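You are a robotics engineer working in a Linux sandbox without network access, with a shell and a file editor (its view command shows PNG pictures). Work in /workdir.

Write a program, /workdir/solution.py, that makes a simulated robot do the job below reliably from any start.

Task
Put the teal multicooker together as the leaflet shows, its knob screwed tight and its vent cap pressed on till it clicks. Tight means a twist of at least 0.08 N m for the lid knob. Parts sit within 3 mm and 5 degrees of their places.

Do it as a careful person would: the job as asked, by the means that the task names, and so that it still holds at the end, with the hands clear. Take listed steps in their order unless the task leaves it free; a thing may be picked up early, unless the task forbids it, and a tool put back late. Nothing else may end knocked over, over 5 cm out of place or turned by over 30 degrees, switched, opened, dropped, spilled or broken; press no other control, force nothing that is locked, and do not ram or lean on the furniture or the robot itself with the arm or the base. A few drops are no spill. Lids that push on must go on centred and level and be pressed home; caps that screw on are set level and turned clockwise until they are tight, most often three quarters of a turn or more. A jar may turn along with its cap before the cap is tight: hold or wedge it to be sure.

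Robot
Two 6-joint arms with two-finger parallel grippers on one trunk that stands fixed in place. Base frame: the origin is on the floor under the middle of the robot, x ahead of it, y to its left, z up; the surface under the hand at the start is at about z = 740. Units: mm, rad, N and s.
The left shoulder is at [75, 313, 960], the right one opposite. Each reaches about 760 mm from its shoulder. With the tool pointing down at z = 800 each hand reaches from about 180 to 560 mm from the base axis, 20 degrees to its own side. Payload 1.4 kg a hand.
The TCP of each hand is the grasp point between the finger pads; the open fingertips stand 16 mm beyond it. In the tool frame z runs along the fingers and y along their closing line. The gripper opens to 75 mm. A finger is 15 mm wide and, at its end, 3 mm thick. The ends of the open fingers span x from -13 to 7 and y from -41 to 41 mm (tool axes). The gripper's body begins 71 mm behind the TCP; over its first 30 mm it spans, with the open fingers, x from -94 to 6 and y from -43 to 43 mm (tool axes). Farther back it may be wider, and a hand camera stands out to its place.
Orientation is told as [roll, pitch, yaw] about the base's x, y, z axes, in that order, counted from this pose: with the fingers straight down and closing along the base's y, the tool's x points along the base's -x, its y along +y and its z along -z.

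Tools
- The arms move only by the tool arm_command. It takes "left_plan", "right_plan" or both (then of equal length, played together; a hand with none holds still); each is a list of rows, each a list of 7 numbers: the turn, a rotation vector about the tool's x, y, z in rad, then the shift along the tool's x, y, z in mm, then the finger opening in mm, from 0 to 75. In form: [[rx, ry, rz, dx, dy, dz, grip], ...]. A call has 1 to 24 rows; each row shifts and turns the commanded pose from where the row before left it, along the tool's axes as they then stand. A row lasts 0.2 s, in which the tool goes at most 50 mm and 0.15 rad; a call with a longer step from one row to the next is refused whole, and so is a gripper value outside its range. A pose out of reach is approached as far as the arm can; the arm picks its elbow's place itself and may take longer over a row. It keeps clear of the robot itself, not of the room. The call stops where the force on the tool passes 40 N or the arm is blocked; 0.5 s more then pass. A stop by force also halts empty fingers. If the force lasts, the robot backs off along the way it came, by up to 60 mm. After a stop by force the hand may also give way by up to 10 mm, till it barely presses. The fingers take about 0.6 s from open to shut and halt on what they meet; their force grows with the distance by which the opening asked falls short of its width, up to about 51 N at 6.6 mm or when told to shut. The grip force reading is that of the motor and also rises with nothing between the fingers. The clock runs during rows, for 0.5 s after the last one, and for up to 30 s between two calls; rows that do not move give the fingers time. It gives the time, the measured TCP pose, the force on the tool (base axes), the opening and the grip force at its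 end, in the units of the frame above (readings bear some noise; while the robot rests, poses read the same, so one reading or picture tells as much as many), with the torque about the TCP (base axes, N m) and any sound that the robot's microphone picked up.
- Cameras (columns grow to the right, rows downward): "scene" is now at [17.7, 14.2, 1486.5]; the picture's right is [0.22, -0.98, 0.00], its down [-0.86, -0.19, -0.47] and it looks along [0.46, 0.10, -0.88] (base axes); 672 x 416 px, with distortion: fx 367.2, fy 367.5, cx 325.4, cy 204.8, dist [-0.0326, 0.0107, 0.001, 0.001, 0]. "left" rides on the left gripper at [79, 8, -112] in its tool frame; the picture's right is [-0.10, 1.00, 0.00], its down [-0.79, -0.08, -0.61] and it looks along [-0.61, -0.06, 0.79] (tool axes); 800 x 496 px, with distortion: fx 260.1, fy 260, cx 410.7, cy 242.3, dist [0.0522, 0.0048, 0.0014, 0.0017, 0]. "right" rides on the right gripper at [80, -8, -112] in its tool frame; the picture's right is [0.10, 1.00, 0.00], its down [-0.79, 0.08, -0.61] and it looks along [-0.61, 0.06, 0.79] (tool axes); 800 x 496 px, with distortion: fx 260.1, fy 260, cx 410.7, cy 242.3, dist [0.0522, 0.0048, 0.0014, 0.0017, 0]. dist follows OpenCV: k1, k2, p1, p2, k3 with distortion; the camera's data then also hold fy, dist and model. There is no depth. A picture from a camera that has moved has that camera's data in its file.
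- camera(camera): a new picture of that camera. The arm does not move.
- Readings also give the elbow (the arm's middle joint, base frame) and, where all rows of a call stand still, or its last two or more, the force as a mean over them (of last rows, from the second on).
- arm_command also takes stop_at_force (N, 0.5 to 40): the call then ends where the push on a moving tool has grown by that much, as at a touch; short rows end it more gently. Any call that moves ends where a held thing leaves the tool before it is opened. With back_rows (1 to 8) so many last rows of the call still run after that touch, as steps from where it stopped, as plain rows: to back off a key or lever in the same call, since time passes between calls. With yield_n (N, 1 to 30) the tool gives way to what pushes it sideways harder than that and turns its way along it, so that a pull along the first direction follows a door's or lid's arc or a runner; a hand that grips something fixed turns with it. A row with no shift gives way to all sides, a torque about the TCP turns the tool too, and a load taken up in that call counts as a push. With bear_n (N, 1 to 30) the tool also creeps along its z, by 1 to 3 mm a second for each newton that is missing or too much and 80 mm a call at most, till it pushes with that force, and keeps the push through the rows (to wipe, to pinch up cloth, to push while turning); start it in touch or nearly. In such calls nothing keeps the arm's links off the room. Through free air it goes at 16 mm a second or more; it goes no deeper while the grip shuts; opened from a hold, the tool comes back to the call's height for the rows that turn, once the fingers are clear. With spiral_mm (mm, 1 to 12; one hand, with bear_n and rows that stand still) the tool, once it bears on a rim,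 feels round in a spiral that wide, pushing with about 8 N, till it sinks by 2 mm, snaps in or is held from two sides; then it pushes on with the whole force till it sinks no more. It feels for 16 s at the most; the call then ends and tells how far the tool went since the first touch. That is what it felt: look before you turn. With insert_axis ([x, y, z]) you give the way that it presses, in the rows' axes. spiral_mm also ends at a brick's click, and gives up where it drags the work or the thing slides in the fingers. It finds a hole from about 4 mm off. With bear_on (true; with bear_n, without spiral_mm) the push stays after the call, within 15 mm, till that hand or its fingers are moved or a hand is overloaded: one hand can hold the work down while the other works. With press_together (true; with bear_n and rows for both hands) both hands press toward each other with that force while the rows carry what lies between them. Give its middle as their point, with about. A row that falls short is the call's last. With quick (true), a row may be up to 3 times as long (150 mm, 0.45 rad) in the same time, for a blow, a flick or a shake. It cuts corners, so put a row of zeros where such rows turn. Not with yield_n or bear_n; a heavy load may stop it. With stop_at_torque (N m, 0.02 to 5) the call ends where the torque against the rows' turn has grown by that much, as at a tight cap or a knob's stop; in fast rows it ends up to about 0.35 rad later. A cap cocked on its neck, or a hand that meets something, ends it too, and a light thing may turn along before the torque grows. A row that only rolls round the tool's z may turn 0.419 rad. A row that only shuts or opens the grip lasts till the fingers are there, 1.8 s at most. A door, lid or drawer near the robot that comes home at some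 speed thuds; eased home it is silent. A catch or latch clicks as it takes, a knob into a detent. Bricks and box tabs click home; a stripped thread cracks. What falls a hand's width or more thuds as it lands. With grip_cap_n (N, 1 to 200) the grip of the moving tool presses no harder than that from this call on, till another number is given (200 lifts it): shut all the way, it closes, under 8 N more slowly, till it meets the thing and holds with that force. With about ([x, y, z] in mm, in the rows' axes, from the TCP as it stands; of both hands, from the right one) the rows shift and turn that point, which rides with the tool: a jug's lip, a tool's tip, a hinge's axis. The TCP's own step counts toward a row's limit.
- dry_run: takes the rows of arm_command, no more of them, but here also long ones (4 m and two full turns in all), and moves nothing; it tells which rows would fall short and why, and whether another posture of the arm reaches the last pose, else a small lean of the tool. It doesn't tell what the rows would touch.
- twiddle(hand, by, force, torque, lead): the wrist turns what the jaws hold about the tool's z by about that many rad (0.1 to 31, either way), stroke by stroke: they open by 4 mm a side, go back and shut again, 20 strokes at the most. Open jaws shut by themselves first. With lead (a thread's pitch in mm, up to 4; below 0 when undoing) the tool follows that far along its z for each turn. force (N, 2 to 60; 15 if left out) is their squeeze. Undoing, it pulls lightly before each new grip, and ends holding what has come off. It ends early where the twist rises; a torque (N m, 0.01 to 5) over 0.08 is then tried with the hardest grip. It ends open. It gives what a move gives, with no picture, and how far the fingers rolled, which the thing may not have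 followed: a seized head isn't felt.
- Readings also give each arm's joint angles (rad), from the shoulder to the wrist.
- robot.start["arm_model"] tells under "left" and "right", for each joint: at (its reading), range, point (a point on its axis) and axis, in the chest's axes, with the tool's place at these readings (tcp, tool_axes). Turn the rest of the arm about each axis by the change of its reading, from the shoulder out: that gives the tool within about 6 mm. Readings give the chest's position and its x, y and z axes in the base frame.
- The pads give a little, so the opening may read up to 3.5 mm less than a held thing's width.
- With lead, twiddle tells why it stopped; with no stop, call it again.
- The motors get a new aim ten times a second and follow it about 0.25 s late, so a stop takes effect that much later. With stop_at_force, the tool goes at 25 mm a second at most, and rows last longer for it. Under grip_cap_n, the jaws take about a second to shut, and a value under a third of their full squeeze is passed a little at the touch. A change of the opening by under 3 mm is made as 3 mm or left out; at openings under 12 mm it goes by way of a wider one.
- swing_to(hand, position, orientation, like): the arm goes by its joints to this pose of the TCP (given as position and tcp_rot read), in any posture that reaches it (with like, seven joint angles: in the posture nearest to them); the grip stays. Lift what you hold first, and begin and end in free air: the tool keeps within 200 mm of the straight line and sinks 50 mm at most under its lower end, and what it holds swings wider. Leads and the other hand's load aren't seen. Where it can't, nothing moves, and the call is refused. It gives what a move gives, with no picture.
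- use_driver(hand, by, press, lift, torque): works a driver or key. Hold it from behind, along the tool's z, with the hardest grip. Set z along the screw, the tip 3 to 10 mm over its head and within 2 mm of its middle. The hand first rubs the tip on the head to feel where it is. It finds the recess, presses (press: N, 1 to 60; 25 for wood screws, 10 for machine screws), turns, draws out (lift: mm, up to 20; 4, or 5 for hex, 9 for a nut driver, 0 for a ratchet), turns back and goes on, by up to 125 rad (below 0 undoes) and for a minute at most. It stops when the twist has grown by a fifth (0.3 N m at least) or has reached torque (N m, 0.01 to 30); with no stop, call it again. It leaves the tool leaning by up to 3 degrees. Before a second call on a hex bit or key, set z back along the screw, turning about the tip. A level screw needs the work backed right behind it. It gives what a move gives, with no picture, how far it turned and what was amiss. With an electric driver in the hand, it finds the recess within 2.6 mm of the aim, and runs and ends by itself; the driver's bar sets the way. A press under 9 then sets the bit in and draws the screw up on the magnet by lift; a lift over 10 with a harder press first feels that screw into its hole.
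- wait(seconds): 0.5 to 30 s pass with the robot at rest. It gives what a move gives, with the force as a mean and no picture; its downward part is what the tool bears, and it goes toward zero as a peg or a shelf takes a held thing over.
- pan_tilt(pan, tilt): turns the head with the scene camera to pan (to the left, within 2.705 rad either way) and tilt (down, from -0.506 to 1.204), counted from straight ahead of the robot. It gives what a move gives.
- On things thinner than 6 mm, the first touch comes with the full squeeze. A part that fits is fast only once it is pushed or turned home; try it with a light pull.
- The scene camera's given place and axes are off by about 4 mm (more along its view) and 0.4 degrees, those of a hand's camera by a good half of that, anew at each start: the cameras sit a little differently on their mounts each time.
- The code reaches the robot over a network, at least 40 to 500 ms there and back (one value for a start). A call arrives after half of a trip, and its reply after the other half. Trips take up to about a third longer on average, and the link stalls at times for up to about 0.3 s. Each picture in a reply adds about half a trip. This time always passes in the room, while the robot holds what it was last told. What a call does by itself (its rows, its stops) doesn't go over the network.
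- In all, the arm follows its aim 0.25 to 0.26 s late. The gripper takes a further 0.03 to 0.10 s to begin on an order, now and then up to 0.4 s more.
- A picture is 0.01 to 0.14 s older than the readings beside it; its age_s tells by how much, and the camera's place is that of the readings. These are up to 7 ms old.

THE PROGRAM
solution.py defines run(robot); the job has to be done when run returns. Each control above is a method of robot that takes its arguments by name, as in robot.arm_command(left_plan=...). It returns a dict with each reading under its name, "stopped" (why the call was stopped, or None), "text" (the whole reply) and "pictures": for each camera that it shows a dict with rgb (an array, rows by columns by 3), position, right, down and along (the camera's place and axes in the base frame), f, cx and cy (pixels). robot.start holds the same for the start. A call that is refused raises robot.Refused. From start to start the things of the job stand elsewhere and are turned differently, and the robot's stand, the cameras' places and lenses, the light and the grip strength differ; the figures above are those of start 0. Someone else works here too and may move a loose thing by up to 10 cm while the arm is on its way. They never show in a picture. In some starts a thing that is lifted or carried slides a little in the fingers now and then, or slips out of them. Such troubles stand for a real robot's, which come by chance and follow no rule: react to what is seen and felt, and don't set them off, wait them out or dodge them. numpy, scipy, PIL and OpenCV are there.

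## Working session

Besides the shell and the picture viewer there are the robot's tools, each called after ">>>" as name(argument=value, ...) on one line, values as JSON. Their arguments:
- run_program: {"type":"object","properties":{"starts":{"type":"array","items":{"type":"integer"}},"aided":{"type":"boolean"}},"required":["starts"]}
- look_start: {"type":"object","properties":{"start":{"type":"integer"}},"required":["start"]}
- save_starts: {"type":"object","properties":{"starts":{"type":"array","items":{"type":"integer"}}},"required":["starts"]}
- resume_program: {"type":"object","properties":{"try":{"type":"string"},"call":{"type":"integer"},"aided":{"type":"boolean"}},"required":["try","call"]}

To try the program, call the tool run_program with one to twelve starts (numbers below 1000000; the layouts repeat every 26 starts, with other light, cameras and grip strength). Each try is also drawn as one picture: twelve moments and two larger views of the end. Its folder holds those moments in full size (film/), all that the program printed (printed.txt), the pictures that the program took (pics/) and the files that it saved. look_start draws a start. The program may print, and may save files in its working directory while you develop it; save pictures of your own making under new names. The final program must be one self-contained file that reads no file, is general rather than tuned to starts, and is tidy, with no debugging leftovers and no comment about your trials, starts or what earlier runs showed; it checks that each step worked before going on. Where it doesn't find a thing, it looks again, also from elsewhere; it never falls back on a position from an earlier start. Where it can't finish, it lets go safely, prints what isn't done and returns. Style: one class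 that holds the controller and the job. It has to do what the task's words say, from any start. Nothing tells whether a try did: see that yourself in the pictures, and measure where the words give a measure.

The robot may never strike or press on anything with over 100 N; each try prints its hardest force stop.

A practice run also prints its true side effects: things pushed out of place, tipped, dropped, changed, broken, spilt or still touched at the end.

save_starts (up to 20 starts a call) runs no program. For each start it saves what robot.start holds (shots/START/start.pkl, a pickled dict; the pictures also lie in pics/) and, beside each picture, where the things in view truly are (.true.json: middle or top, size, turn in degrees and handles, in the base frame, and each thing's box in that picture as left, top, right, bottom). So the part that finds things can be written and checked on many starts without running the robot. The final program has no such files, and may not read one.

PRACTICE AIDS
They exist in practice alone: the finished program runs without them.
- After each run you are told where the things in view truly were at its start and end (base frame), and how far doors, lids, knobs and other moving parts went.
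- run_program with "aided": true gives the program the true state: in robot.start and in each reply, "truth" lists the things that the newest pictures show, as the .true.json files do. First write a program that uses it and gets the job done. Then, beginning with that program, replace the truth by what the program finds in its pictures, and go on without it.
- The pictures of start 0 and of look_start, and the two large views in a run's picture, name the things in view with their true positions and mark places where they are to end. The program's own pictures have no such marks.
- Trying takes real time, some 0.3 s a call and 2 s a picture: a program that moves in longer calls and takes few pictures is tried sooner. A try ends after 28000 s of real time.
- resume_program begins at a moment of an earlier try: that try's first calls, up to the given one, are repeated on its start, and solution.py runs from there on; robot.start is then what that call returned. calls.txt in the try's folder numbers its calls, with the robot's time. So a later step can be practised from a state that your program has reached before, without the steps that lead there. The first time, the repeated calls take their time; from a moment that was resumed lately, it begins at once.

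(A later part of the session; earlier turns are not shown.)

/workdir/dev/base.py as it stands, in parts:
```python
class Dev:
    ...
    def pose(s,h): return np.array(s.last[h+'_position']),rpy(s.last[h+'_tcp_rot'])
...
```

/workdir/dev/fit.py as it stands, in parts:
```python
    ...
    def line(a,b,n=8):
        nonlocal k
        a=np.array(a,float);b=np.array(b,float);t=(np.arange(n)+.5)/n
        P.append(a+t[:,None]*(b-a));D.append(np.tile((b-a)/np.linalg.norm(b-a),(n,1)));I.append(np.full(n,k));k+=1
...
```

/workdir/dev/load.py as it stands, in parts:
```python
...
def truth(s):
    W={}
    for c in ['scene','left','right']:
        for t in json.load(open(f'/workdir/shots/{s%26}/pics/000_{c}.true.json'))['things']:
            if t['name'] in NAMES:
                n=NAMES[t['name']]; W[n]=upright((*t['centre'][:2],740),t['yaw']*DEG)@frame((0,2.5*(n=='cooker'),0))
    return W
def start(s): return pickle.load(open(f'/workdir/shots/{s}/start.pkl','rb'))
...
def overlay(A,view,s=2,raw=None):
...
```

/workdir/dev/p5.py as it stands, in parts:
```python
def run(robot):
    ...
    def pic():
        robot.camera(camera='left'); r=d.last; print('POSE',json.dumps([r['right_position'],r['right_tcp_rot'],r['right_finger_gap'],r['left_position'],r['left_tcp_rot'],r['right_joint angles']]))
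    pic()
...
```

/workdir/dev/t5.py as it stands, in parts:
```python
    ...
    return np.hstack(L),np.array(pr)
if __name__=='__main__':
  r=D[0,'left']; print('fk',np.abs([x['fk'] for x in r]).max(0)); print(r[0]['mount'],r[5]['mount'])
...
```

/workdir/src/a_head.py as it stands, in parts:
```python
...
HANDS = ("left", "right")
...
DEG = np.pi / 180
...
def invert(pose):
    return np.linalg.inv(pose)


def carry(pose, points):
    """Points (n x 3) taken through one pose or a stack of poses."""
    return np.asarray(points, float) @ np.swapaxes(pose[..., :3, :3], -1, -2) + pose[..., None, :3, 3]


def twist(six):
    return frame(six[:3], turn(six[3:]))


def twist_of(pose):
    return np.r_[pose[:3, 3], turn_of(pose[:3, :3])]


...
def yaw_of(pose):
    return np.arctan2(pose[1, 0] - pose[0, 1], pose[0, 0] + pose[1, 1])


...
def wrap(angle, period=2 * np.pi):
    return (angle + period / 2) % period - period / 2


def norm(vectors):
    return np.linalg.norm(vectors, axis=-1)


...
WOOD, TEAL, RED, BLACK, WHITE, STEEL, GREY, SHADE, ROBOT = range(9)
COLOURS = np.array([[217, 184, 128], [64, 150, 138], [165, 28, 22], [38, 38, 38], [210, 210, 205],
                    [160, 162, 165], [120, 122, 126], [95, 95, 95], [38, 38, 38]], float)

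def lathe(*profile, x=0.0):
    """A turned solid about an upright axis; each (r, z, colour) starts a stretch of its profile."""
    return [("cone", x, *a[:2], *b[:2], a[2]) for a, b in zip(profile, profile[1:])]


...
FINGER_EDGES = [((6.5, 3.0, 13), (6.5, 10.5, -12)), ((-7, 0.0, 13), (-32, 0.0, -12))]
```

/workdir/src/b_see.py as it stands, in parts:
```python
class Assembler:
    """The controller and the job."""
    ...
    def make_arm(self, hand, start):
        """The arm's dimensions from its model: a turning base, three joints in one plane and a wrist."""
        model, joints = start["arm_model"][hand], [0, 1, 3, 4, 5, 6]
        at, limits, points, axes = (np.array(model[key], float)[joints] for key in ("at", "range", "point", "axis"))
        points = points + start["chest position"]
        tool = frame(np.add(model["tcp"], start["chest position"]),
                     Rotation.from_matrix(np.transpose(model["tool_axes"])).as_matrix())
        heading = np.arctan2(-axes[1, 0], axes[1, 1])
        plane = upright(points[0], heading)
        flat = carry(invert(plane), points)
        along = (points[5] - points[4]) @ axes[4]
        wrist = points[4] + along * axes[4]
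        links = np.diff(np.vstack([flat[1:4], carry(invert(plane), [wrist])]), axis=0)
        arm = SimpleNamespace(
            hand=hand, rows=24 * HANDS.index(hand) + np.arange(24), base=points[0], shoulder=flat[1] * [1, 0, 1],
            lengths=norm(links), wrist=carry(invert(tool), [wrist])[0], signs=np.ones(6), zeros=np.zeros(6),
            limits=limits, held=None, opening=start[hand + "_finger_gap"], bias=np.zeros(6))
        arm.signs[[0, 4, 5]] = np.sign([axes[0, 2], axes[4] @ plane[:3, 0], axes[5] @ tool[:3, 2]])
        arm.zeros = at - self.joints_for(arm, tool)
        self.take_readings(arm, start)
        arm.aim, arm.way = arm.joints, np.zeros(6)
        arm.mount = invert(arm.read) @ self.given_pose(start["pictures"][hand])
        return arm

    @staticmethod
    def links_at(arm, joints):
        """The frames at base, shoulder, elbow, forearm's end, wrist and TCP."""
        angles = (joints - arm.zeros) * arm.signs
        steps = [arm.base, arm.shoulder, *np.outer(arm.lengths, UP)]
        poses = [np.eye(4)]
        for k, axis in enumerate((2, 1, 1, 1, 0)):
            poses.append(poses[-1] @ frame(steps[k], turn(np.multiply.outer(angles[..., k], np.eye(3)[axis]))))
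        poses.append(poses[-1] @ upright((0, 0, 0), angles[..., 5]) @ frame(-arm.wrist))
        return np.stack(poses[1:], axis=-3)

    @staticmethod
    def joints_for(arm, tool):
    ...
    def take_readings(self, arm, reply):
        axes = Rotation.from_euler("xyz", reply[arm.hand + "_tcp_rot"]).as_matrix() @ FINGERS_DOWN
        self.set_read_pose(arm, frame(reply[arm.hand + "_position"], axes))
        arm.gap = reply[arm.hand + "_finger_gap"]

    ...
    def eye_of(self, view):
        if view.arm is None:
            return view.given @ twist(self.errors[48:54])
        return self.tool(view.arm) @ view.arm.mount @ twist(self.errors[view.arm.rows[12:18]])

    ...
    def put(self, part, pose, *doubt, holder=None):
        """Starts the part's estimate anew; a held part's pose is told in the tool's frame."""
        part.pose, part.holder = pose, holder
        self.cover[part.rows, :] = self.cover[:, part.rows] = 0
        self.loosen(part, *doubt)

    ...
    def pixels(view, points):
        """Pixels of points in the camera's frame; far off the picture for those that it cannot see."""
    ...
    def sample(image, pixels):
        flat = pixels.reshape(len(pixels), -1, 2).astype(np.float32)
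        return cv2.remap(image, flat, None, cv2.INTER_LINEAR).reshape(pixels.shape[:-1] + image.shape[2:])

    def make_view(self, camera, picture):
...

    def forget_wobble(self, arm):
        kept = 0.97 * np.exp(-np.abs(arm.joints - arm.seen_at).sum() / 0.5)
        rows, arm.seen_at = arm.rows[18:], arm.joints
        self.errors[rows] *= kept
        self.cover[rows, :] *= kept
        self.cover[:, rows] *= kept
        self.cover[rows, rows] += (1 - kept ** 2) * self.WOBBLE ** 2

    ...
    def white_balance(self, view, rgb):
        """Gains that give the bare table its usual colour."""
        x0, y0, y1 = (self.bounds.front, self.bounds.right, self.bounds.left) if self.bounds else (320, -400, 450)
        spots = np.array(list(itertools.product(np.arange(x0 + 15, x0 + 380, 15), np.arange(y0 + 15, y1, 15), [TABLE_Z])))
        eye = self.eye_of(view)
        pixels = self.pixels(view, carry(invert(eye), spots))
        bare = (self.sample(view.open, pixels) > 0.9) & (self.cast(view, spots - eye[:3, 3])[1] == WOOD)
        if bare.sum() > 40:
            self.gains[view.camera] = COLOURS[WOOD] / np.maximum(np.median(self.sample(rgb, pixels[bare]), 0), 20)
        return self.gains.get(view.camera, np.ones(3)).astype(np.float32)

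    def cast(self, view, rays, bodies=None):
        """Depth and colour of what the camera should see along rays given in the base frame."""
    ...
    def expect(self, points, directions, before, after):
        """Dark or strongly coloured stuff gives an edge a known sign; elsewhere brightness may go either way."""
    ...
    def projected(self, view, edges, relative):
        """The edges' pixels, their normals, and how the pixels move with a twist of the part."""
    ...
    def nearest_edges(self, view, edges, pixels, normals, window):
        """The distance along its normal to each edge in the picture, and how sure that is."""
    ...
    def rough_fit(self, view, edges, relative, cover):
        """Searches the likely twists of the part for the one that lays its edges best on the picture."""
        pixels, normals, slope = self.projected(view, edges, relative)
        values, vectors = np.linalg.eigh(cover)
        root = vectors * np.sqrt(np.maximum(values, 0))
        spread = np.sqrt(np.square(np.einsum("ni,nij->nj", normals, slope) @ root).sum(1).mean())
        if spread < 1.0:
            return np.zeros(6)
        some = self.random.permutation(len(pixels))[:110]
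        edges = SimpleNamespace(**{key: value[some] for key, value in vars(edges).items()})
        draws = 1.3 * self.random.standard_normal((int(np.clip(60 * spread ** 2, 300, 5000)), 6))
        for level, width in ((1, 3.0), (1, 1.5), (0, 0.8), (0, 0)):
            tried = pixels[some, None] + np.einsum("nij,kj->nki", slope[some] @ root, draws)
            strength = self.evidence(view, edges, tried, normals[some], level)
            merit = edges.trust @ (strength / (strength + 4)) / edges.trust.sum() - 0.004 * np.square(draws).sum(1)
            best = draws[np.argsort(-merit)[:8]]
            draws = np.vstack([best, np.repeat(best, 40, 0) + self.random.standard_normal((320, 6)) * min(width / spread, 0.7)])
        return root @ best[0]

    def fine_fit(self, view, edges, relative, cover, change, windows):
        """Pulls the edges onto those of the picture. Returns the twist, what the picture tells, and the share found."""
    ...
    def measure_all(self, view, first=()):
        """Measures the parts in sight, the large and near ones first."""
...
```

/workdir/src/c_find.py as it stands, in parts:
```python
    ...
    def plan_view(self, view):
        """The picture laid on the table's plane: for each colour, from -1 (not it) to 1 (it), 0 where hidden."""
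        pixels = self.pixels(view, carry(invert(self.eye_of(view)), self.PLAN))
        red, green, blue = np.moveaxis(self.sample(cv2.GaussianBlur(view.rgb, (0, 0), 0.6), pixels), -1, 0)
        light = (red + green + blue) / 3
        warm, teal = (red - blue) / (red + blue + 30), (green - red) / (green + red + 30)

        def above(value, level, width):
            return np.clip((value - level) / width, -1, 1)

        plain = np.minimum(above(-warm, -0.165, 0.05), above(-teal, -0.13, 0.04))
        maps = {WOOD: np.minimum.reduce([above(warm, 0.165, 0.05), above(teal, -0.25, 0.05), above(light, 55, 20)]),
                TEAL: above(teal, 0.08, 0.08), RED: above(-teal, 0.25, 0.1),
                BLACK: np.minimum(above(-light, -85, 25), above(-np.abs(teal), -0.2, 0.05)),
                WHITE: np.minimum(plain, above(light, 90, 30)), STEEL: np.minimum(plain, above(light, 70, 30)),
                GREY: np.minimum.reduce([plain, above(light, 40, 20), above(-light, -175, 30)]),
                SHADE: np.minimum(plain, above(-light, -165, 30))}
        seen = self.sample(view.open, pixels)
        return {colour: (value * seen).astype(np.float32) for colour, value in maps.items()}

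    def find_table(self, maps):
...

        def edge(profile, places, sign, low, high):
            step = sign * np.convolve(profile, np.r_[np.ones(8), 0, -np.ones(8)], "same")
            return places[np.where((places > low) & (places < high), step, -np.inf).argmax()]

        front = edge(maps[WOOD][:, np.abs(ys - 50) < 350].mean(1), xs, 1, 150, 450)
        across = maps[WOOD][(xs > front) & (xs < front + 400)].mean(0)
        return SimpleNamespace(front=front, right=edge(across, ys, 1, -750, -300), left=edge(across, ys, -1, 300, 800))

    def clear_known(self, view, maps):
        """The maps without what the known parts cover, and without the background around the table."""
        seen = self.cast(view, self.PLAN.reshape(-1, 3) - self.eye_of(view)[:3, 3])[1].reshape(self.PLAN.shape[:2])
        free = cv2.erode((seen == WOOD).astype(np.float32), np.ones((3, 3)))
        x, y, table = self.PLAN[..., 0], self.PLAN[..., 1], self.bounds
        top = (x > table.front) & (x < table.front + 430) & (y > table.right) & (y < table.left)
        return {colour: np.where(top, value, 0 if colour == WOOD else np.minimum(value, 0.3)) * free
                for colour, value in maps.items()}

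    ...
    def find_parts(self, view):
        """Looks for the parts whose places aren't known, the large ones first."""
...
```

View /workdir/v.png

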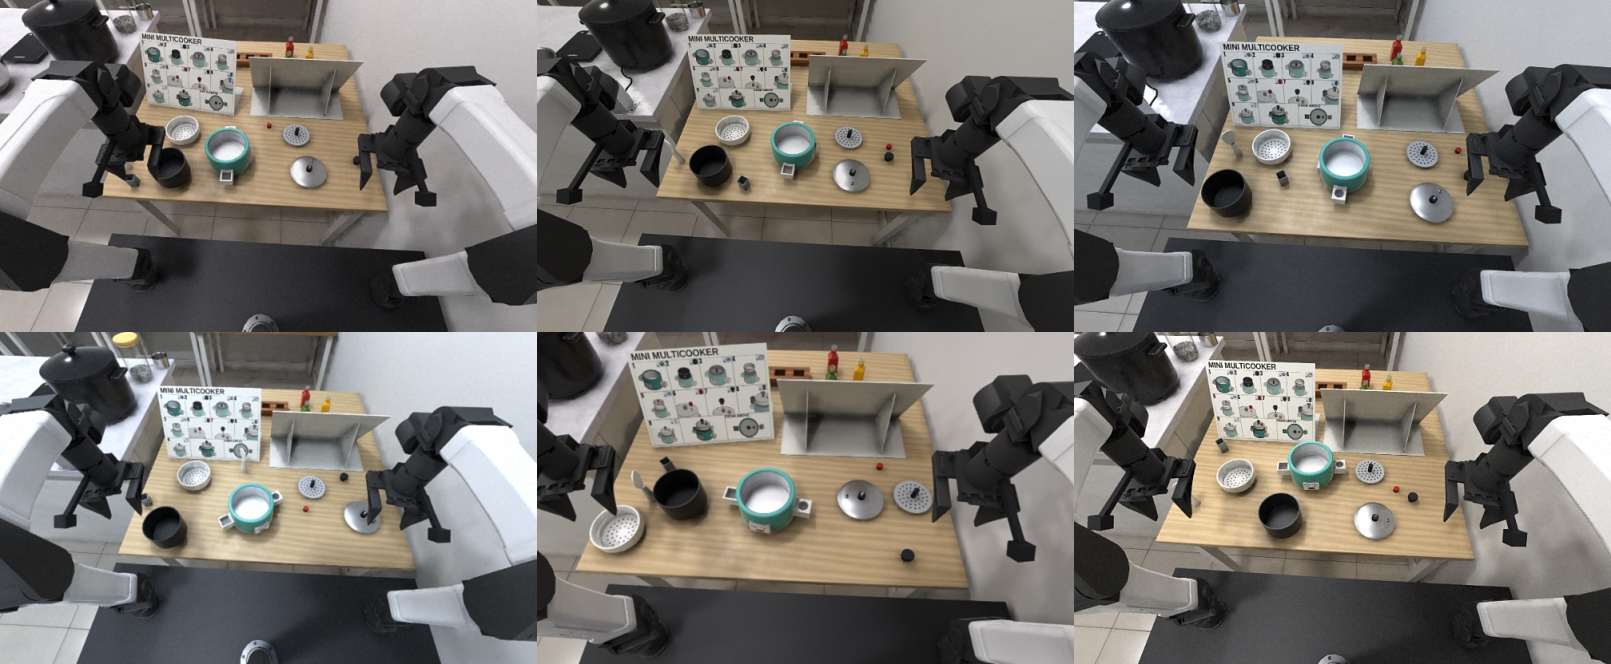

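```bash
cd /workdir && cat >> dev/load.py <<'EOF'
def loadlog(folder):
    log=pickle.load(open(folder+'/log.pkl','rb'))
    for i,(name,kw,r) in enumerate(log):
        for c,p in r['pictures'].items():
            f=f'{folder}/pics/{i:03d}_{c}.png'
            if os.path.exists(f): p['rgb']=cv2.imread(f)[:,:,::-1].copy()
    return log
def sheet(ims,cols,path='/workdir/v.png'):
    ims=list(ims)
    while len(ims)%cols: ims.append(np.zeros_like(ims[0]))
    cv2.imwrite(path,np.vstack([np.hstack(ims[i:i+cols]) for i in range(0,len(ims),cols)]))
EOF
cat > dev/s2.py <<'EOF'
exec(open('/workdir/dev/load.py').read())
ims=[]
for s in range(26):
    st=start(s); A=Assembler(SimpleNamespace(start=st))
    v=A.make_view('scene',st['pictures']['scene'])
    px=A.pixels(v,carry(invert(A.eye_of(v)),A.PLAN)); rgb=A.sample(cv2.GaussianBlur(v.rgb,(0,0),.6),px)
    r,g,b=np.moveaxis(rgb,-1,0); warm=(r-b)/(r+b+30)
    im=cv2.applyColorMap(np.clip(warm/0.3*255,0,255).astype(np.uint8),cv2.COLORMAP_JET)[::-1,::-1]
    ims.append(cv2.resize(im,None,fx=.5,fy=.5,interpolation=cv2.INTER_AREA))
    print(s,(A.gains['scene']*100),end=' ')
sheet(ims,5)
EOF
python3 dev/s2.py
```

```text
0 [126.5 116.   99.9] 1 [135.2 130.8 112.5] 2 [112.4 106.9  95.2] 3 [142.  134.  117.2] 4 [131.1 122.6 104.8] 5 [139.2 127.1 104. ] 6 [112.9 100.8  80.7] 7 [125.8 117.4 103.8] 8 [141.6 131.9 121.9] 9 [132.8 128.2 111. ] 10 [117.1 111.7  98.1] 11 [141.3 129.2 110.9] 12 [96.  92.5 78.6] 13 [134.7 122.2 108.9] 14 [123.3 115.8 105.8] 15 [127.5 120.8 104.6] 16 [133.7 118.8  98.3] 17 [131.3 121.5 105.1] 18 [135.7 125.5 107.4] 19 [116.8 104.1  84.8] 20 [128.2 125.3 110.3] 21 [113.  102.6  91.7] 22 [135.4 133.4 123.5] 23 [123.  110.5  93.3] 24 [127.2 111.9  93.4] 25 [123.1 106.6  83.3] 
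```

View /workdir/v.png

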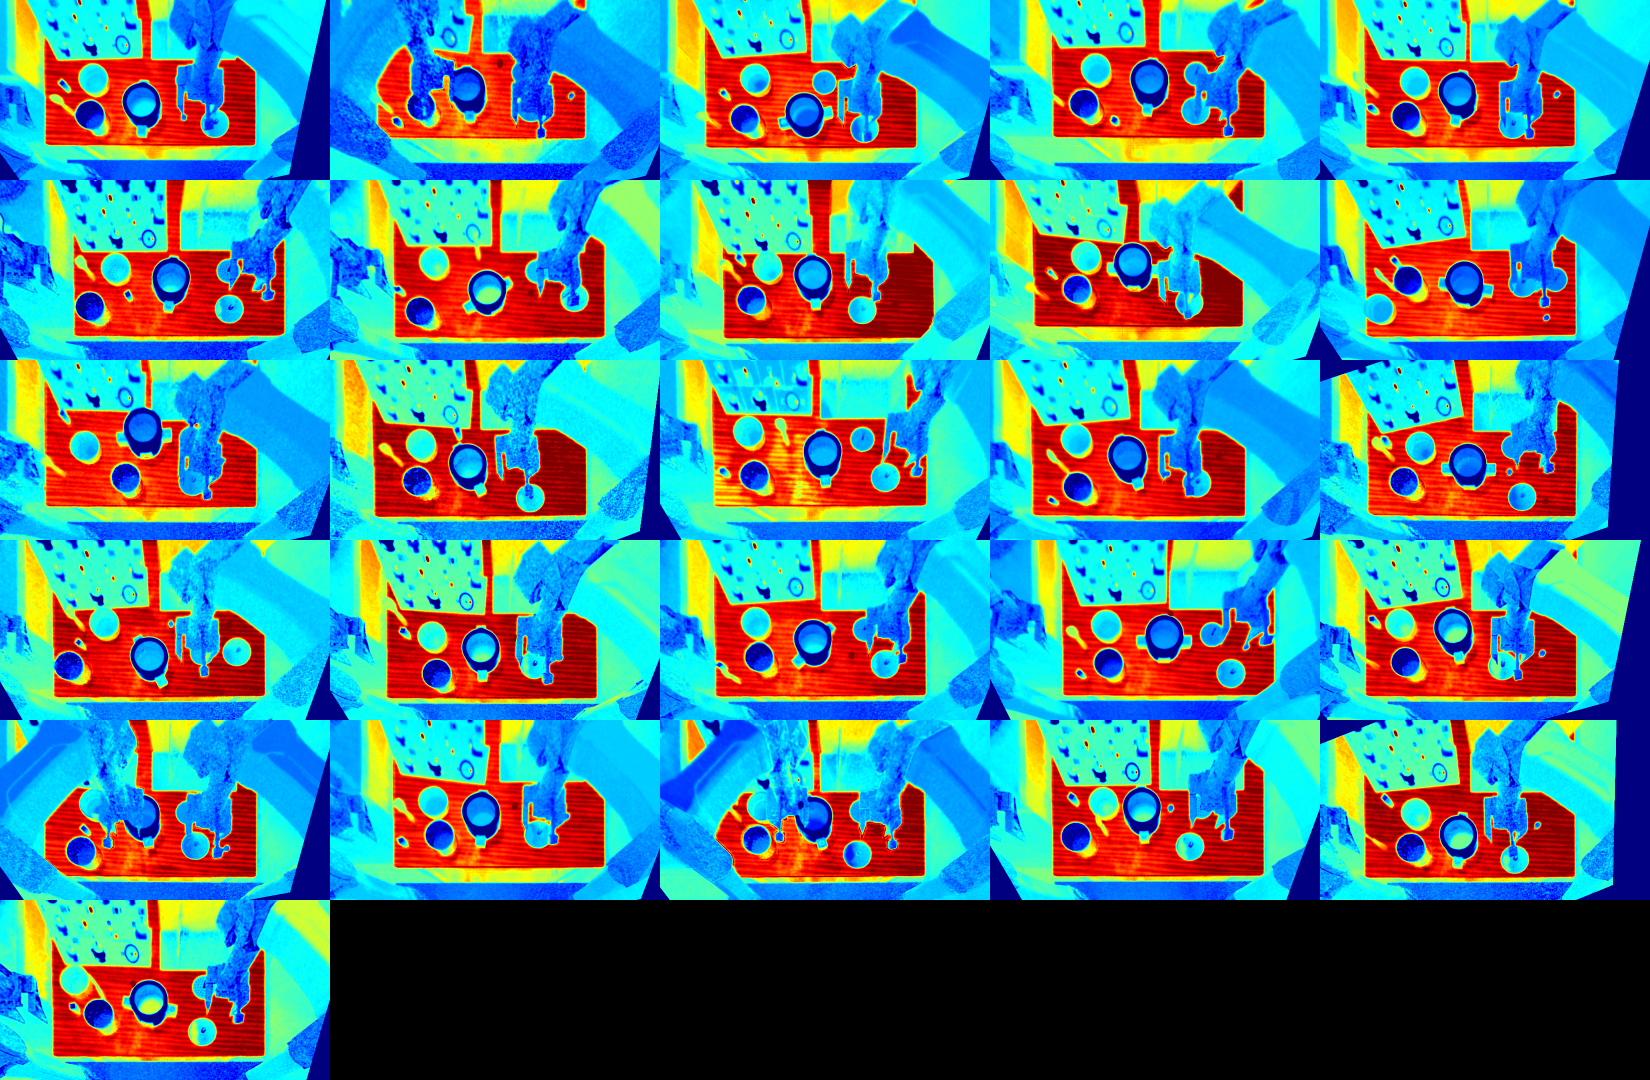

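```bash
cd /workdir && python3 - <<'EOF'
p='/workdir/src/b_see.py'; s=open(p).read()
old=s[s.index("        if bare.sum() > 40:"):s.index("        return self.gains.get(view.camera")]
new='''        colours = self.sample(rgb, pixels)[bare]
        warmth = self.warmth(colours)
        if len(colours) > 40 and np.percentile(warmth, 75) > 0.11:
            wood = colours[np.abs(warmth - np.percentile(warmth, 75)) < 0.035]
            self.gains[view.camera] = COLOURS[WOOD] / np.maximum(np.median(wood, 0), 20)
'''
s=s.replace(old,new)
s=s.replace('''    def forget_wobble(self, arm):''','''    @staticmethod
    def warmth(rgb):
        return (rgb[..., 0] - rgb[..., 2]) / (rgb[..., 0] + rgb[..., 2] + 30)

    def forget_wobble(self, arm):''')
open(p,'w').write(s)
EOF
cat > dev/s3.py <<'EOF'
exec(open('/workdir/dev/load.py').read())
import collections
stat=collections.defaultdict(list)
for s in range(12):
    log=loadlog(f'runs/010_start{s}'); A=Assembler(SimpleNamespace(start=log[0][2])); W=truth(s)
    for n,p in A.parts.items(): A.put(p,W[n],.3,0,.01)
    for name,kw,r in log[1:]:
        if 'left_position' in r:
            for a in A.arms.values(): A.take_readings(a,r)
        if name=='camera' and kw['camera']=='scene':
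            v=A.make_view('scene',r['pictures']['scene']); A.measure_all(v)
            print((A.gains['scene']*100),end=' ')
            eye=A.eye_of(v); rays=A.PLAN.reshape(-1,3)-eye[:3,3]
            px=A.pixels(v,carry(invert(eye),A.PLAN)); rgb=A.sample(v.rgb,px); ok=A.sample(v.open,px)>.9
            D=A.cast(v,rays)[0].reshape(ok.shape)
            for n,p in A.parts.items():
                d,c=(x.reshape(ok.shape) for x in A.cast(v,rays,[(p.shape,p.pose)]))
                for k in np.unique(c[np.isfinite(d)]):
                    m=cv2.erode(((c==k)&(d<=D)&ok).astype(np.uint8),np.ones((3,3)))>0
                    if m.sum()>3: stat[n,k].append(rgb[m][np.random.randint(m.sum(),size=200)])
            m=cv2.erode((np.isinf(D)&ok&(A.PLAN[...,0]>330)&(A.PLAN[...,0]<620)&(np.abs(A.PLAN[...,1]-30)<430)).astype(np.uint8),np.ones((5,5)))>0
            stat['wood',0].append(rgb[m][np.random.randint(m.sum(),size=200)])
print()
for k,v in stat.items():
    v=np.vstack(v); r,g,b=v.T; P=lambda x:np.percentile(x,[3,15,50,85,97]).round().astype(int)
    print(k[0],k[1],'light',P(v.mean(1)),'warm',P(100*A.warmth(v)),'teal',P(100*(g-r)/(g+r+30)))
EOF
python3 dev/s3.py
```

```text
[119.3 114.8 101.6] [129.7 129.  114.1] [107.5 106.4  99.6] [136.  134.1 122.3] Traceback (most recent call last):
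  File "/workdir/dev/s3.py", line 11, in <module>
    v=A.make_view('scene',r['pictures']['scene']); A.measure_all(v)
  File "<string>", line 422, in make_view
KeyError: 'rgb'
```

```bash
cd /workdir && cat runs/010_start6/calls.txt | tr '\n' ';'; python3 - <<'EOF'
p='/workdir/dev/load.py'; s=open(p).read()
s=s.replace('''    for i,(name,kw,r) in enumerate(log):
        for c,p in r['pictures'].items():
            f=f'{folder}/pics/{i:03d}_{c}.png'
            if os.path.exists(f): p['rgb']=cv2.imread(f)[:,:,::-1].copy()
''','''    files={c:iter(sorted(glob.glob(f'{folder}/pics/*_{c}.png'),key=lambda f:int(os.path.basename(f).split('_')[0]))) for c in ('scene','left','right')}
    for i,(name,kw,r) in enumerate(log):
        for c,p in r['pictures'].items():
            f=next(files[c],None)
            if f: p['rgb']=cv2.imread(f)[:,:,::-1].copy(); p['file']=f
''')
open(p,'w').write(s)
EOF
python3 dev/s3.py
```

```text
1 1.5 s arm_command;2 3.7 s arm_command;3 5.0 s pan_tilt;4 5.3 s camera;5 5.9 s camera;6 6.4 s camera;7 8.6 s arm_command;8 9.0 s camera;9 11.1 s arm_command;10 11.5 s camera;[119.3 114.8 101.6] [129.7 129.  114.1] [107.5 106.4  99.6] [136.  134.1 122.3] [126.  123.5 111.1] [132.9 126.7 108.9] [110.9 103.2  87.6] [113.4 111.9 105.5] [133.  134.3 133.1] [127.  126.6 114.5] [113.4 112.2 102.8] [126.  123.8 111.9] 
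cooker 1 light [ 70  81 120 193 209] warm [-21 -18 -12  -3  10] teal [ 4 13 20 24 27]
cooker 4 light [ 92 124 162 254 287] warm [ 4  6  9 13 15] teal [-5 -4 -2  0  1]
cooker 5 light [105 130 193 276 308] warm [-3  2  4  5 10] teal [-2 -1  0  1  7]
cooker 7 light [ 74  83 101 127 154] warm [1 5 6 7 8] teal [-2 -2 -1  0  6]
pot 3 light [ 2  5 26 52 78] warm [-4 -1  3 16 21] teal [-8 -6 -1  1  3]
rack 3 light [18 23 31 46 57] warm [-2  1  3  5  6] teal [-3 -2 -1  1  2]
rack 5 light [126 159 193 206 217] warm [3 4 5 6 8] teal [-2 -1 -1  0  0]
basket 4 light [128 149 194 251 290] warm [ 4  6  7 10 16] teal [-5 -2 -1 -1  0]
lid 3 light [10 18 39 51 57] warm [-5  0  2  4  6] teal [-3 -1  0  1  3]
lid 5 light [117 135 154 275 306] warm [ 2  4  6  7 10] teal [-3 -2 -1  0  0]
knob 3 light [21 30 44 58 63] warm [ 2  3  6 15 25] teal [-9 -6 -2  0  0]
cup 3 light [15 25 35 45 59] warm [-5 -1  1  5 13] teal [-4 -1  1  2  4]
cup 6 light [ 52  61  82 103 118] warm [ 4  6 10 17 22] teal [-7 -5 -3 -1  0]
paddle 4 light [ 92 116 138 165 213] warm [10 11 14 18 21] teal [-7 -6 -4 -3 -2]
wood 0 light [ 99 156 178 197 212] warm [20 21 23 25 26] teal [-9 -8 -7 -7 -6]
cap 2 light [ 34  47  87 102 109] warm [51 54 59 65 72] teal [-58 -54 -50 -45 -38]
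```

```bash
cd /workdir && python3 - <<'EOF'
p='/workdir/src/a_head.py'; s=open(p).read()
old=s[s.index("COLOURS = np.array("):s.index("def lathe")]
s=s.replace(old,'''COLOURS = np.array([[217, 184, 128], [80, 145, 128], [160, 45, 30], [35, 34, 32], [205, 195, 175],
                    [170, 163, 150], [92, 84, 72], [108, 102, 94], [35, 34, 32]], float)


''')
open(p,'w').write(s)
p='/workdir/src/c_find.py'; s=open(p).read()
old=s[s.index("        red, green, blue = np.moveaxis"):s.index("        seen = self.sample(view.open, pixels)")]
s=s.replace(old,'''        rgb = self.sample(cv2.GaussianBlur(view.rgb, (0, 0), 0.6), pixels)
        light, warm = rgb.mean(-1), self.warmth(rgb)
        teal = (rgb[..., 1] - rgb[..., 0]) / (rgb[..., 1] + rgb[..., 0] + 30)

        def above(value, level, width):
            return np.clip((value - level) / width, -1, 1)

        plain = np.minimum(above(-warm, -0.185, 0.04), above(-teal, -0.08, 0.04))
        maps = {WOOD: np.minimum.reduce([above(warm, 0.185, 0.04), above(teal, -0.25, 0.05), above(light, 60, 20)]),
                TEAL: above(teal, 0.06, 0.06), RED: above(-teal, 0.25, 0.1),
                BLACK: np.minimum(above(-light, -85, 25), above(-np.abs(teal), -0.2, 0.05)),
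                WHITE: np.minimum(plain, above(light, 85, 25)), STEEL: np.minimum(plain, above(light, 85, 25)),
                GREY: np.minimum.reduce([plain, above(light, 40, 15), above(-light, -140, 30)]),
                SHADE: np.minimum(plain, above(-light, -160, 30))}
''')
old=s[s.index("        def edge(profile"):s.index("    def clear_known")]
s=s.replace(old,'''        def edge(profile, places, sign, low, high):
            step = sign * np.convolve(profile, np.r_[np.ones(8), 0, -np.ones(8)], "same")
            return places[np.where((places > low) & (places < high), step, -np.inf).argmax()]

        wood = np.maximum(maps[WOOD], 0)
        front = edge(wood[:, np.abs(ys - 50) < 400].mean(1), xs, 1, 150, 450)
        across = wood[(xs > front) & (xs < front + 400)].mean(0)
        return SimpleNamespace(front=front, right=edge(across, ys, 1, -750, -300), left=edge(across, ys, -1, 300, 800))

''')
open(p,'w').write(s)
EOF
cat > dev/s1.py <<'EOF'
exec(open('/workdir/dev/load.py').read())
def one(f):
    s=int(f.split('start')[1])
    log=loadlog(f); t=time.time(); A=Assembler(SimpleNamespace(start=log[0][2])); W=truth(s)
    srch=A.search; sc={}; sh={}; meas=A.measure
    def search(v,m,p):
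        r=srch(v,m,p); sc[p.name]=[(round(x[0],2),int(norm(x[1][:2,3]-W[p.name][:2,3]))) for x in r]; return r
    def measure(v,p,*a): sh[p.name]=meas(v,p,*a); return sh[p.name]
    A.search=search; A.measure=measure
    for name,kw,r in log[1:]:
        if 'left_position' in r:
            for a in A.arms.values(): A.take_readings(a,r)
        if name=='camera' and kw['camera']=='scene': break
    v=A.make_view('scene',r['pictures']['scene']); A.find_parts(v)
    o='%2d %4.1fs '%(s,time.time()-t)+str([int(x) for x in vars(A.bounds).values()])
    for n,p in A.parts.items():
        if p.pose is None: o+=' |%s - %s %.2f'%(n,sc[n][:1],sh.get(n) or 0)
        else:
            d=norm(p.pose[:2,3]-W[n][:2,3])
            o+=' |%s %.2f %.1f %d'%(n[:3],sc[n][0][0],sh[n] or 0,d)+('!!!' if d>20 else '')+(' y%d'%(wrap(yaw_of(p.pose)-yaw_of(W[n]),p.period)/DEG) if p.period and n!='lid' else '')
    cv2.imwrite(f'/tmp/s{s}.png',overlay(A,v))
    return o.replace('0.','.')
if __name__=='__main__':
    from multiprocessing import Pool
    for o in Pool(2).map(one,sys.argv[1:]): print(o)
EOF
python3 dev/s1.py runs/010_start{0..11}
```

```text
 0  2.6s [272, -430, 620] |coo .56 .8 10 y0 |pot .80 .7 13 |rac .78 1.0 10 |bas .81 .9 11 |lid .54 .8 8 |cap - [(.12, 800)] .00 |kno .82 1.0 8 |cup .69 1.0 14 y-1 |pad .53 .7 17 y-63
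 1  1.8s [307, -337, 302] |coo .57 .8 5 y0 |pot - [(.09, 243)] .00 |rac .82 1.0 5 |bas .81 .7 544!!! |lid - [(.58, 173)] .31 |cap .66 .9 6 |knob - [(.53, 653)] .47 |cup - [(.13, 681)] .00 |paddle - [(.25, 554)] .00
 2  3.3s [260, -430, 615] |coo .60 .8 2 y0 |pot .81 .9 4 |rac .77 1.0 1 |bas .83 .7 566!!! |lid .57 .7 596!!! |cap .78 .9 3 |kno .88 1.0 2 |cup .61 .9 3 y8 |pad .50 .8 4 y-66
 3  2.5s [310, -400, 527] |coo .54 .8 9 y0 |pot .83 1.0 13 |rac .82 1.0 7 |bas .84 .8 11 |lid .83 .9 8 |cap .82 1.0 7 |kno .90 1.0 7 |cup .56 1.0 12 y-6 |pad .45 .8 16 y-15
 4  2.5s [262, -422, 612] |coo .54 .8 5 y0 |pot .81 .7 5 |rac .83 1.0 5 |bas .83 .7 505!!! |lid .59 .7 537!!! |cap .79 .8 3 |kno .88 1.0 4 |cup - [(.17, 915)] .00 |paddle - [(.24, 508)] .00
 5  2.5s [220, -570, 475] |coo .53 .8 5 y0 |pot .76 .9 7 |rac .84 1.0 5 |bas .82 .7 561!!! |lid .60 .8 600!!! |cap .72 .9 5 |knob - [(.3, 762)] .46 |cup .59 1.0 7 y-1 |pad .73 1.0 7 y0
 6  2.6s [212, -522, 520] |coo .60 .7 6 y0 |pot .79 .9 7 |rac .78 1.0 5 |bas .76 .8 4 |lid .65 .9 6 |cap .67 .8 7 |kno .84 1.0 7 |cup .40 1.0 8 y14 |pad .39 .8 5 y-11
 7  2.2s [207, -352, 522] |coo .54 .8 8 y0 |pot .76 .9 11 |rac .88 1.0 8 |bas .83 .7 488!!! |lid .57 .5 515!!! |cap .82 .9 7 |kno .84 1.0 9 |cup .54 1.0 11 y-12 |pad .58 .9 13 y0
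 8  2.7s [267, -337, 617] |coo .60 .8 7 y0 |pot .76 .8 5 |rac .81 1.0 7 |bas .83 .7 528!!! |lid .59 .8 567!!! |cap .82 .9 7 |kno .81 1.0 7 |cup .55 1.0 7 y4 |pad .48 .7 12 y-77
 9  2.3s [217, -430, 600] |coo .53 .9 3 y0 |pot .73 .7 1 |rac .73 1.0 11 |bas .79 .6 694!!! |lid .52 .8 723!!! |cap .80 .8 7 |kno .91 1.0 8 |cup .58 .9 0 y-7 |pad .64 1.0 2 y0
10  3.3s [265, -432, 615] |coo .51 .8 4 y0 |pot .56 .9 3 |rac .81 1.0 4 |bas .84 .7 533!!! |lid .60 .6 563!!! |cap .85 .9 2 |kno .90 1.0 2 |cup - [(.16, 901)] .00 |paddle - [(.23, 762)] .00
11  3.1s [217, -430, 620] |coo .60 .8 2 y0 |pot .80 .7 2 |rac .78 1.0 7 |bas .86 .7 566!!! |lid .58 .7 596!!! |cap .77 .8 7 |kno .80 1.0 6 |cup .43 1.0 5 y-5 |pad .79 1.0 1 y0
```

```bash
cd /workdir && cat > dev/f1.py <<'EOF'
exec(open('/workdir/dev/load.py').read())
ims=[]
for s,k in ((0,0),(3,0),(5,-1),(9,-1)):
    log=loadlog(f'runs/010_start{s}'); A=Assembler(SimpleNamespace(start=log[0][2]))
    h='left' if s in(0,5) else 'right'
    pic=[r['pictures'][h] for n,kw,r in log if h in r['pictures']][k]
    arm=A.arms[h]; arm.gap=75 if k==0 else 40
    v=A.make_view(h,pic); im=cv2.resize(pic['rgb'][:,:,::-1],None,fx=3,fy=3,interpolation=cv2.INTER_CUBIC)
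    im=(255*(im/255.)**.6).astype(np.uint8)
    for side in(-1,1):
        for l in FINGER_EDGES:
            P=(np.array(l)+[0,arm.gap/2,0])*[1,side,1]; u=A.pixels(v,carry(invert(arm.mount),P))*3+1
            cv2.line(im,tuple(u[0].astype(int)),tuple(u[1].astype(int)),(0,0,255),1)
    ims.append(im[720:1200,850:1650])
sheet(ims,2)
EOF
python3 dev/f1.py
```

```text
(no output)
```

View /workdir/v.png

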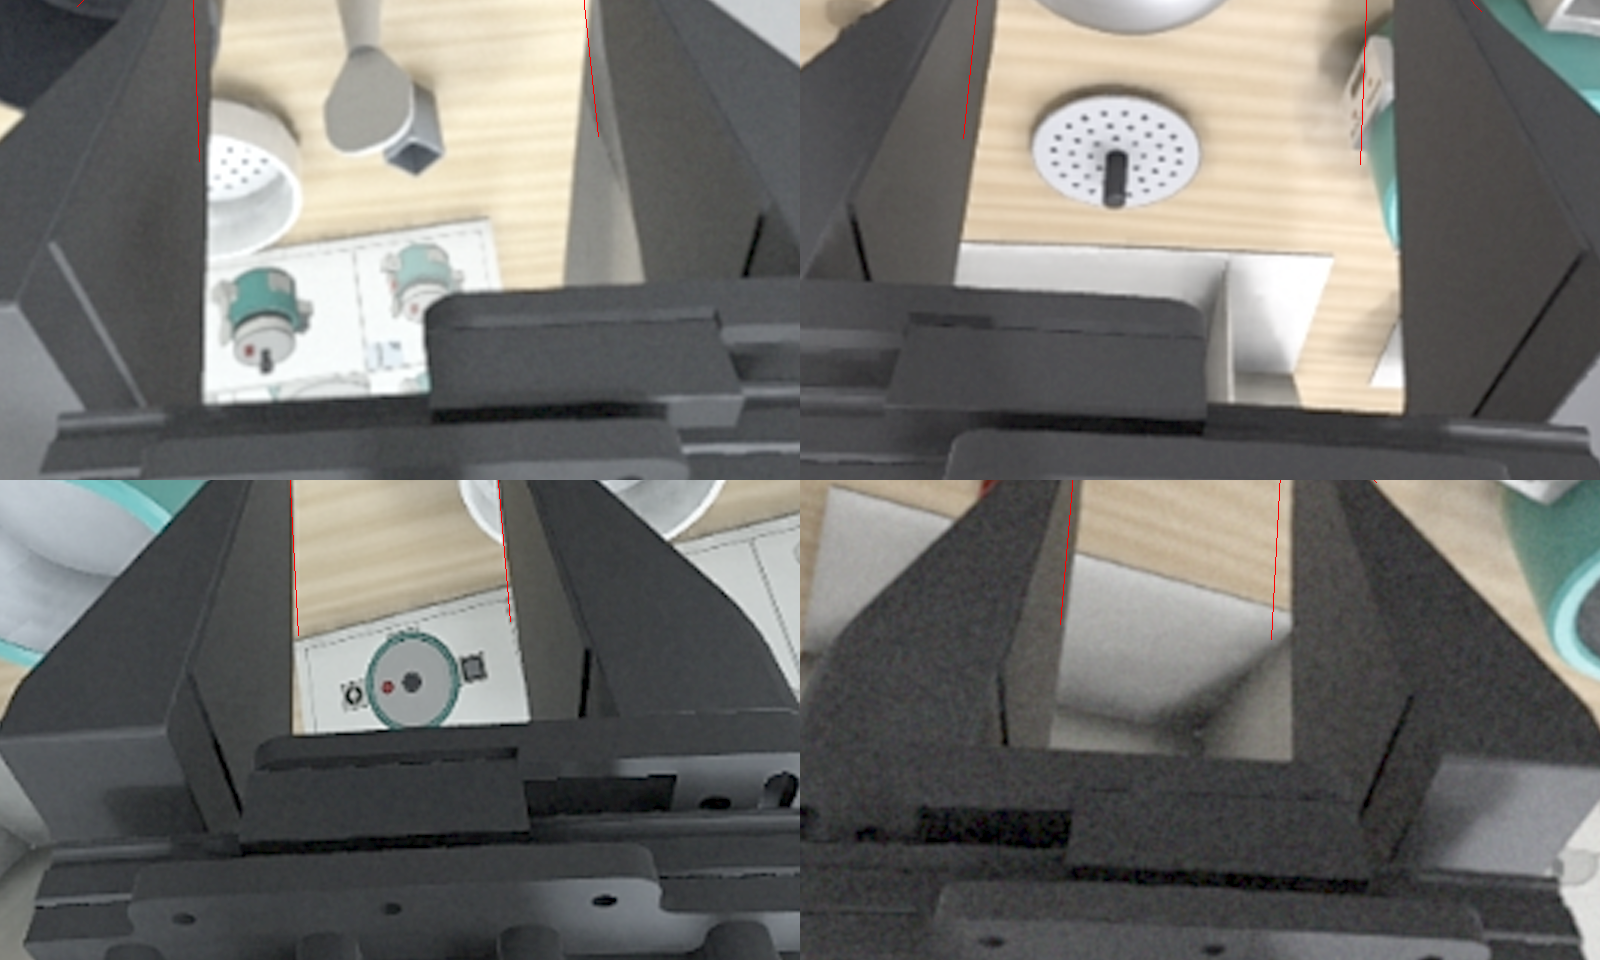

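```bash
cd /workdir && cat > dev/f2.py <<'EOF'
exec(open('/workdir/dev/load.py').read())
data=[]
for s in range(26):
    st=start(s); A=Assembler(SimpleNamespace(start=st))
    for h in HANDS:
        vs=[(A.make_view(h,st['pictures'][h]),75.)]
        if s<12:
            log=loadlog(f'runs/010_start{s}'); gap=[r[h+'_finger_gap'] for n,kw,r in log if 'left_position' in r][-1]
            vs.append((A.make_view(h,[r['pictures'][h] for n,kw,r in log if h in r['pictures']][-1]),gap))
        for v,g in vs: v.slopes=[[x[150:400].copy() for x in l] for l in v.slopes]; v.centre=v.centre-[0,150]; v.rgb=v.rgb[150:400].copy(); v.open=None
        data.append((A,h,vs))
def edges(A,x,gap):
    L=[((6.5,x[0],12),(6.5,x[1],-16)),((x[2],x[4],12),(x[3],x[4],-16))]
    lines=np.array([(np.array(l)+[0,gap/2,0])*[1,side,1] for side in(-1,1) for l in L])
    ways=np.repeat(lines[:,1]-lines[:,0],12,0); pts=np.repeat(lines[:,0],12,0)+np.tile(np.linspace(0,1,12),4)[:,None]*ways
    ff=np.repeat(FF,12)
    return A.expect(pts,ways/norm(ways)[:,None],*np.where([ff,~ff],ROBOT,STEEL))
x=np.array([3.3,11.7,-8,-36,0]); C=np.diag([2.5,2.5,3,.004,.004,.004])**2
A,h,vs=data[0]; v,g=vs[0]; FF=[True,False,False,True]; e=edges(A,x,g); px,n,_=A.projected(v,e,invert(A.arms[h].mount)); print(px[[0,11,12,23,24,35,36,47]],n[::12])
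FF=list((n[::12,0]*np.array([-1,1,1,-1]))>0); print(FF)
for it in range(5):
    H=np.zeros((5,5)); b=np.zeros(5); sh=[]; res=[]; ch=[]
    for A,h,vs in data:
        rel=invert(A.arms[h].mount); S=np.zeros((6,6))
        for k in range(6): S[:,k]=twist_of(invert(rel)@invert(twist(np.eye(6)[k]*1e-4))@rel)/1e-4
        cov=S@C@S.T; Js=[];rs=[];cc=[]
        for v,g in vs:
            e=edges(A,x,g); c=A.rough_fit(v,e,rel,cov); c,_,_,share=A.fine_fit(v,e,rel,cov,c,(3,2,2)); sh.append(share); cc.append(c)
            px,n,sl=A.projected(v,e,rel@twist(c)); off,sure=A.nearest_edges(v,e,px,n,2.5); sl=np.einsum('ni,nij->nj',n,sl)
            Jx=np.stack([((A.pixels(v,carry(rel@twist(c),edges(A,x+np.eye(5)[k]*.01,g).points))-px)*n).sum(1)/.01 for k in range(5)],1)
            w=np.sqrt(sure/(1+(off/.7)**2))/.5*(share>.6); Js.append(np.c_[Jx,sl]*w[:,None]); rs.append((off+sl@c)*w); res.append(np.where(sure>.7,off,np.nan))
        ch.append(np.r_[cc[0][:3],(cc[-1]-cc[0])[:3]])
        J=np.vstack(Js); r=np.concatenate(rs); N=J.T@J; N[5:,5:]+=np.linalg.inv(cov); g=J.T@r; Ki=N[:5,5:]@np.linalg.inv(N[5:,5:])
        H+=N[:5,:5]-Ki@N[5:,:5]; b+=g[:5]-Ki@g[5:]
    x=x+np.linalg.solve(H,b); ch=np.array(ch)
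    print(np.round(x,2).tolist(),'share',np.percentile(sh,[5,25,50]).round(2).tolist(),'mean',ch.mean(0)[:3],'std',ch.std(0)[:3],'repeat',ch[:24,3:].mean(0),ch[:24,3:].std(0))
print(np.nanmedian(res,0).reshape(4,12)); print(np.nanstd(res,0).reshape(4,12))
EOF
python3 dev/f2.py
```

```text
[[335.1  64.4]
 [303.7  97.3]
 [347.3  85. ]
 [349.7 153.7]
 [484.   52. ]
 [517.2  81. ]
 [476.1  74.9]
 [483.5 145.4]] [[ 0.7  0.7]
 [ 1.  -0. ]
 [ 0.7 -0.8]
 [ 1.  -0.1]]
[np.False_, np.True_, np.True_, np.False_]
[1.95, 9.67, -9.5, -28.68, 0.23] share [0.4, 0.51, 0.58] mean [-0.8  0.1 -3.7] std [2.2 1.3 1.7] repeat [-0.5  0.1  0.2] [0.4 0.1 0.7]
[2.41, 8.72, -10.65, -29.87, 0.38] share [0.55, 0.72, 0.78] mean [-0.1  0.1 -0.2] std [2.3 1.3 2.1] repeat [-0.   0.  -0.5] [0.3 0.1 0.6]
[2.81, 8.49, -10.59, -29.79, 0.39] share [0.66, 0.89, 0.96] mean [ 0.4  0.1 -0.1] std [2.3 1.3 2.1] repeat [-0.   0.   0.1] [0.2 0.1 0.5]
[2.92, 8.36, -10.56, -29.75, 0.39] share [0.66, 0.89, 0.96] mean [ 0.3  0.1 -0.1] std [2.3 1.3 2.1] repeat [-0.1  0.   0. ] [0.2 0.1 0.5]
[2.96, 8.32, -10.55, -29.75, 0.39] share [0.65, 0.86, 0.96] mean [ 0.3  0.1 -0.1] std [2.3 1.3 2.1] repeat [-0.  0. -0.] [0.2 0.1 0.5]
[[-0.3 -0.2 -0.1 -0.1 -0.   0.1  0.1  0.2  0.3  0.3 -0.1 -0.9]
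 [-0.3 -0.1  0.   0.2  0.3  0.2  0.1  0.  -0.1 -0.1 -0.2 -0.3]
 [ 0.2  0.2  0.1  0.1  0.  -0.  -0.1 -0.2 -0.2 -0.2  0.2  1. ]
 [ 0.3  0.1  0.  -0.1 -0.2 -0.2 -0.1 -0.   0.   0.1  0.2  0.2]]
[[0.1 0.1 0.1 0.3 0.1 0.1 0.1 0.3 0.2 0.2 0.2 0.2]
 [0.3 0.3 0.6 0.4 0.2 0.1 0.3 0.2 0.2 0.3 0.3 0.3]
 [0.1 0.2 0.1 0.2 0.1 0.1 0.2 0.2 0.2 0.2 0.2 0.2]
 [0.4 0.3 0.3 0.2 0.3 0.1 0.1 0.2 0.2 0.2 0.4 0.4]]
```

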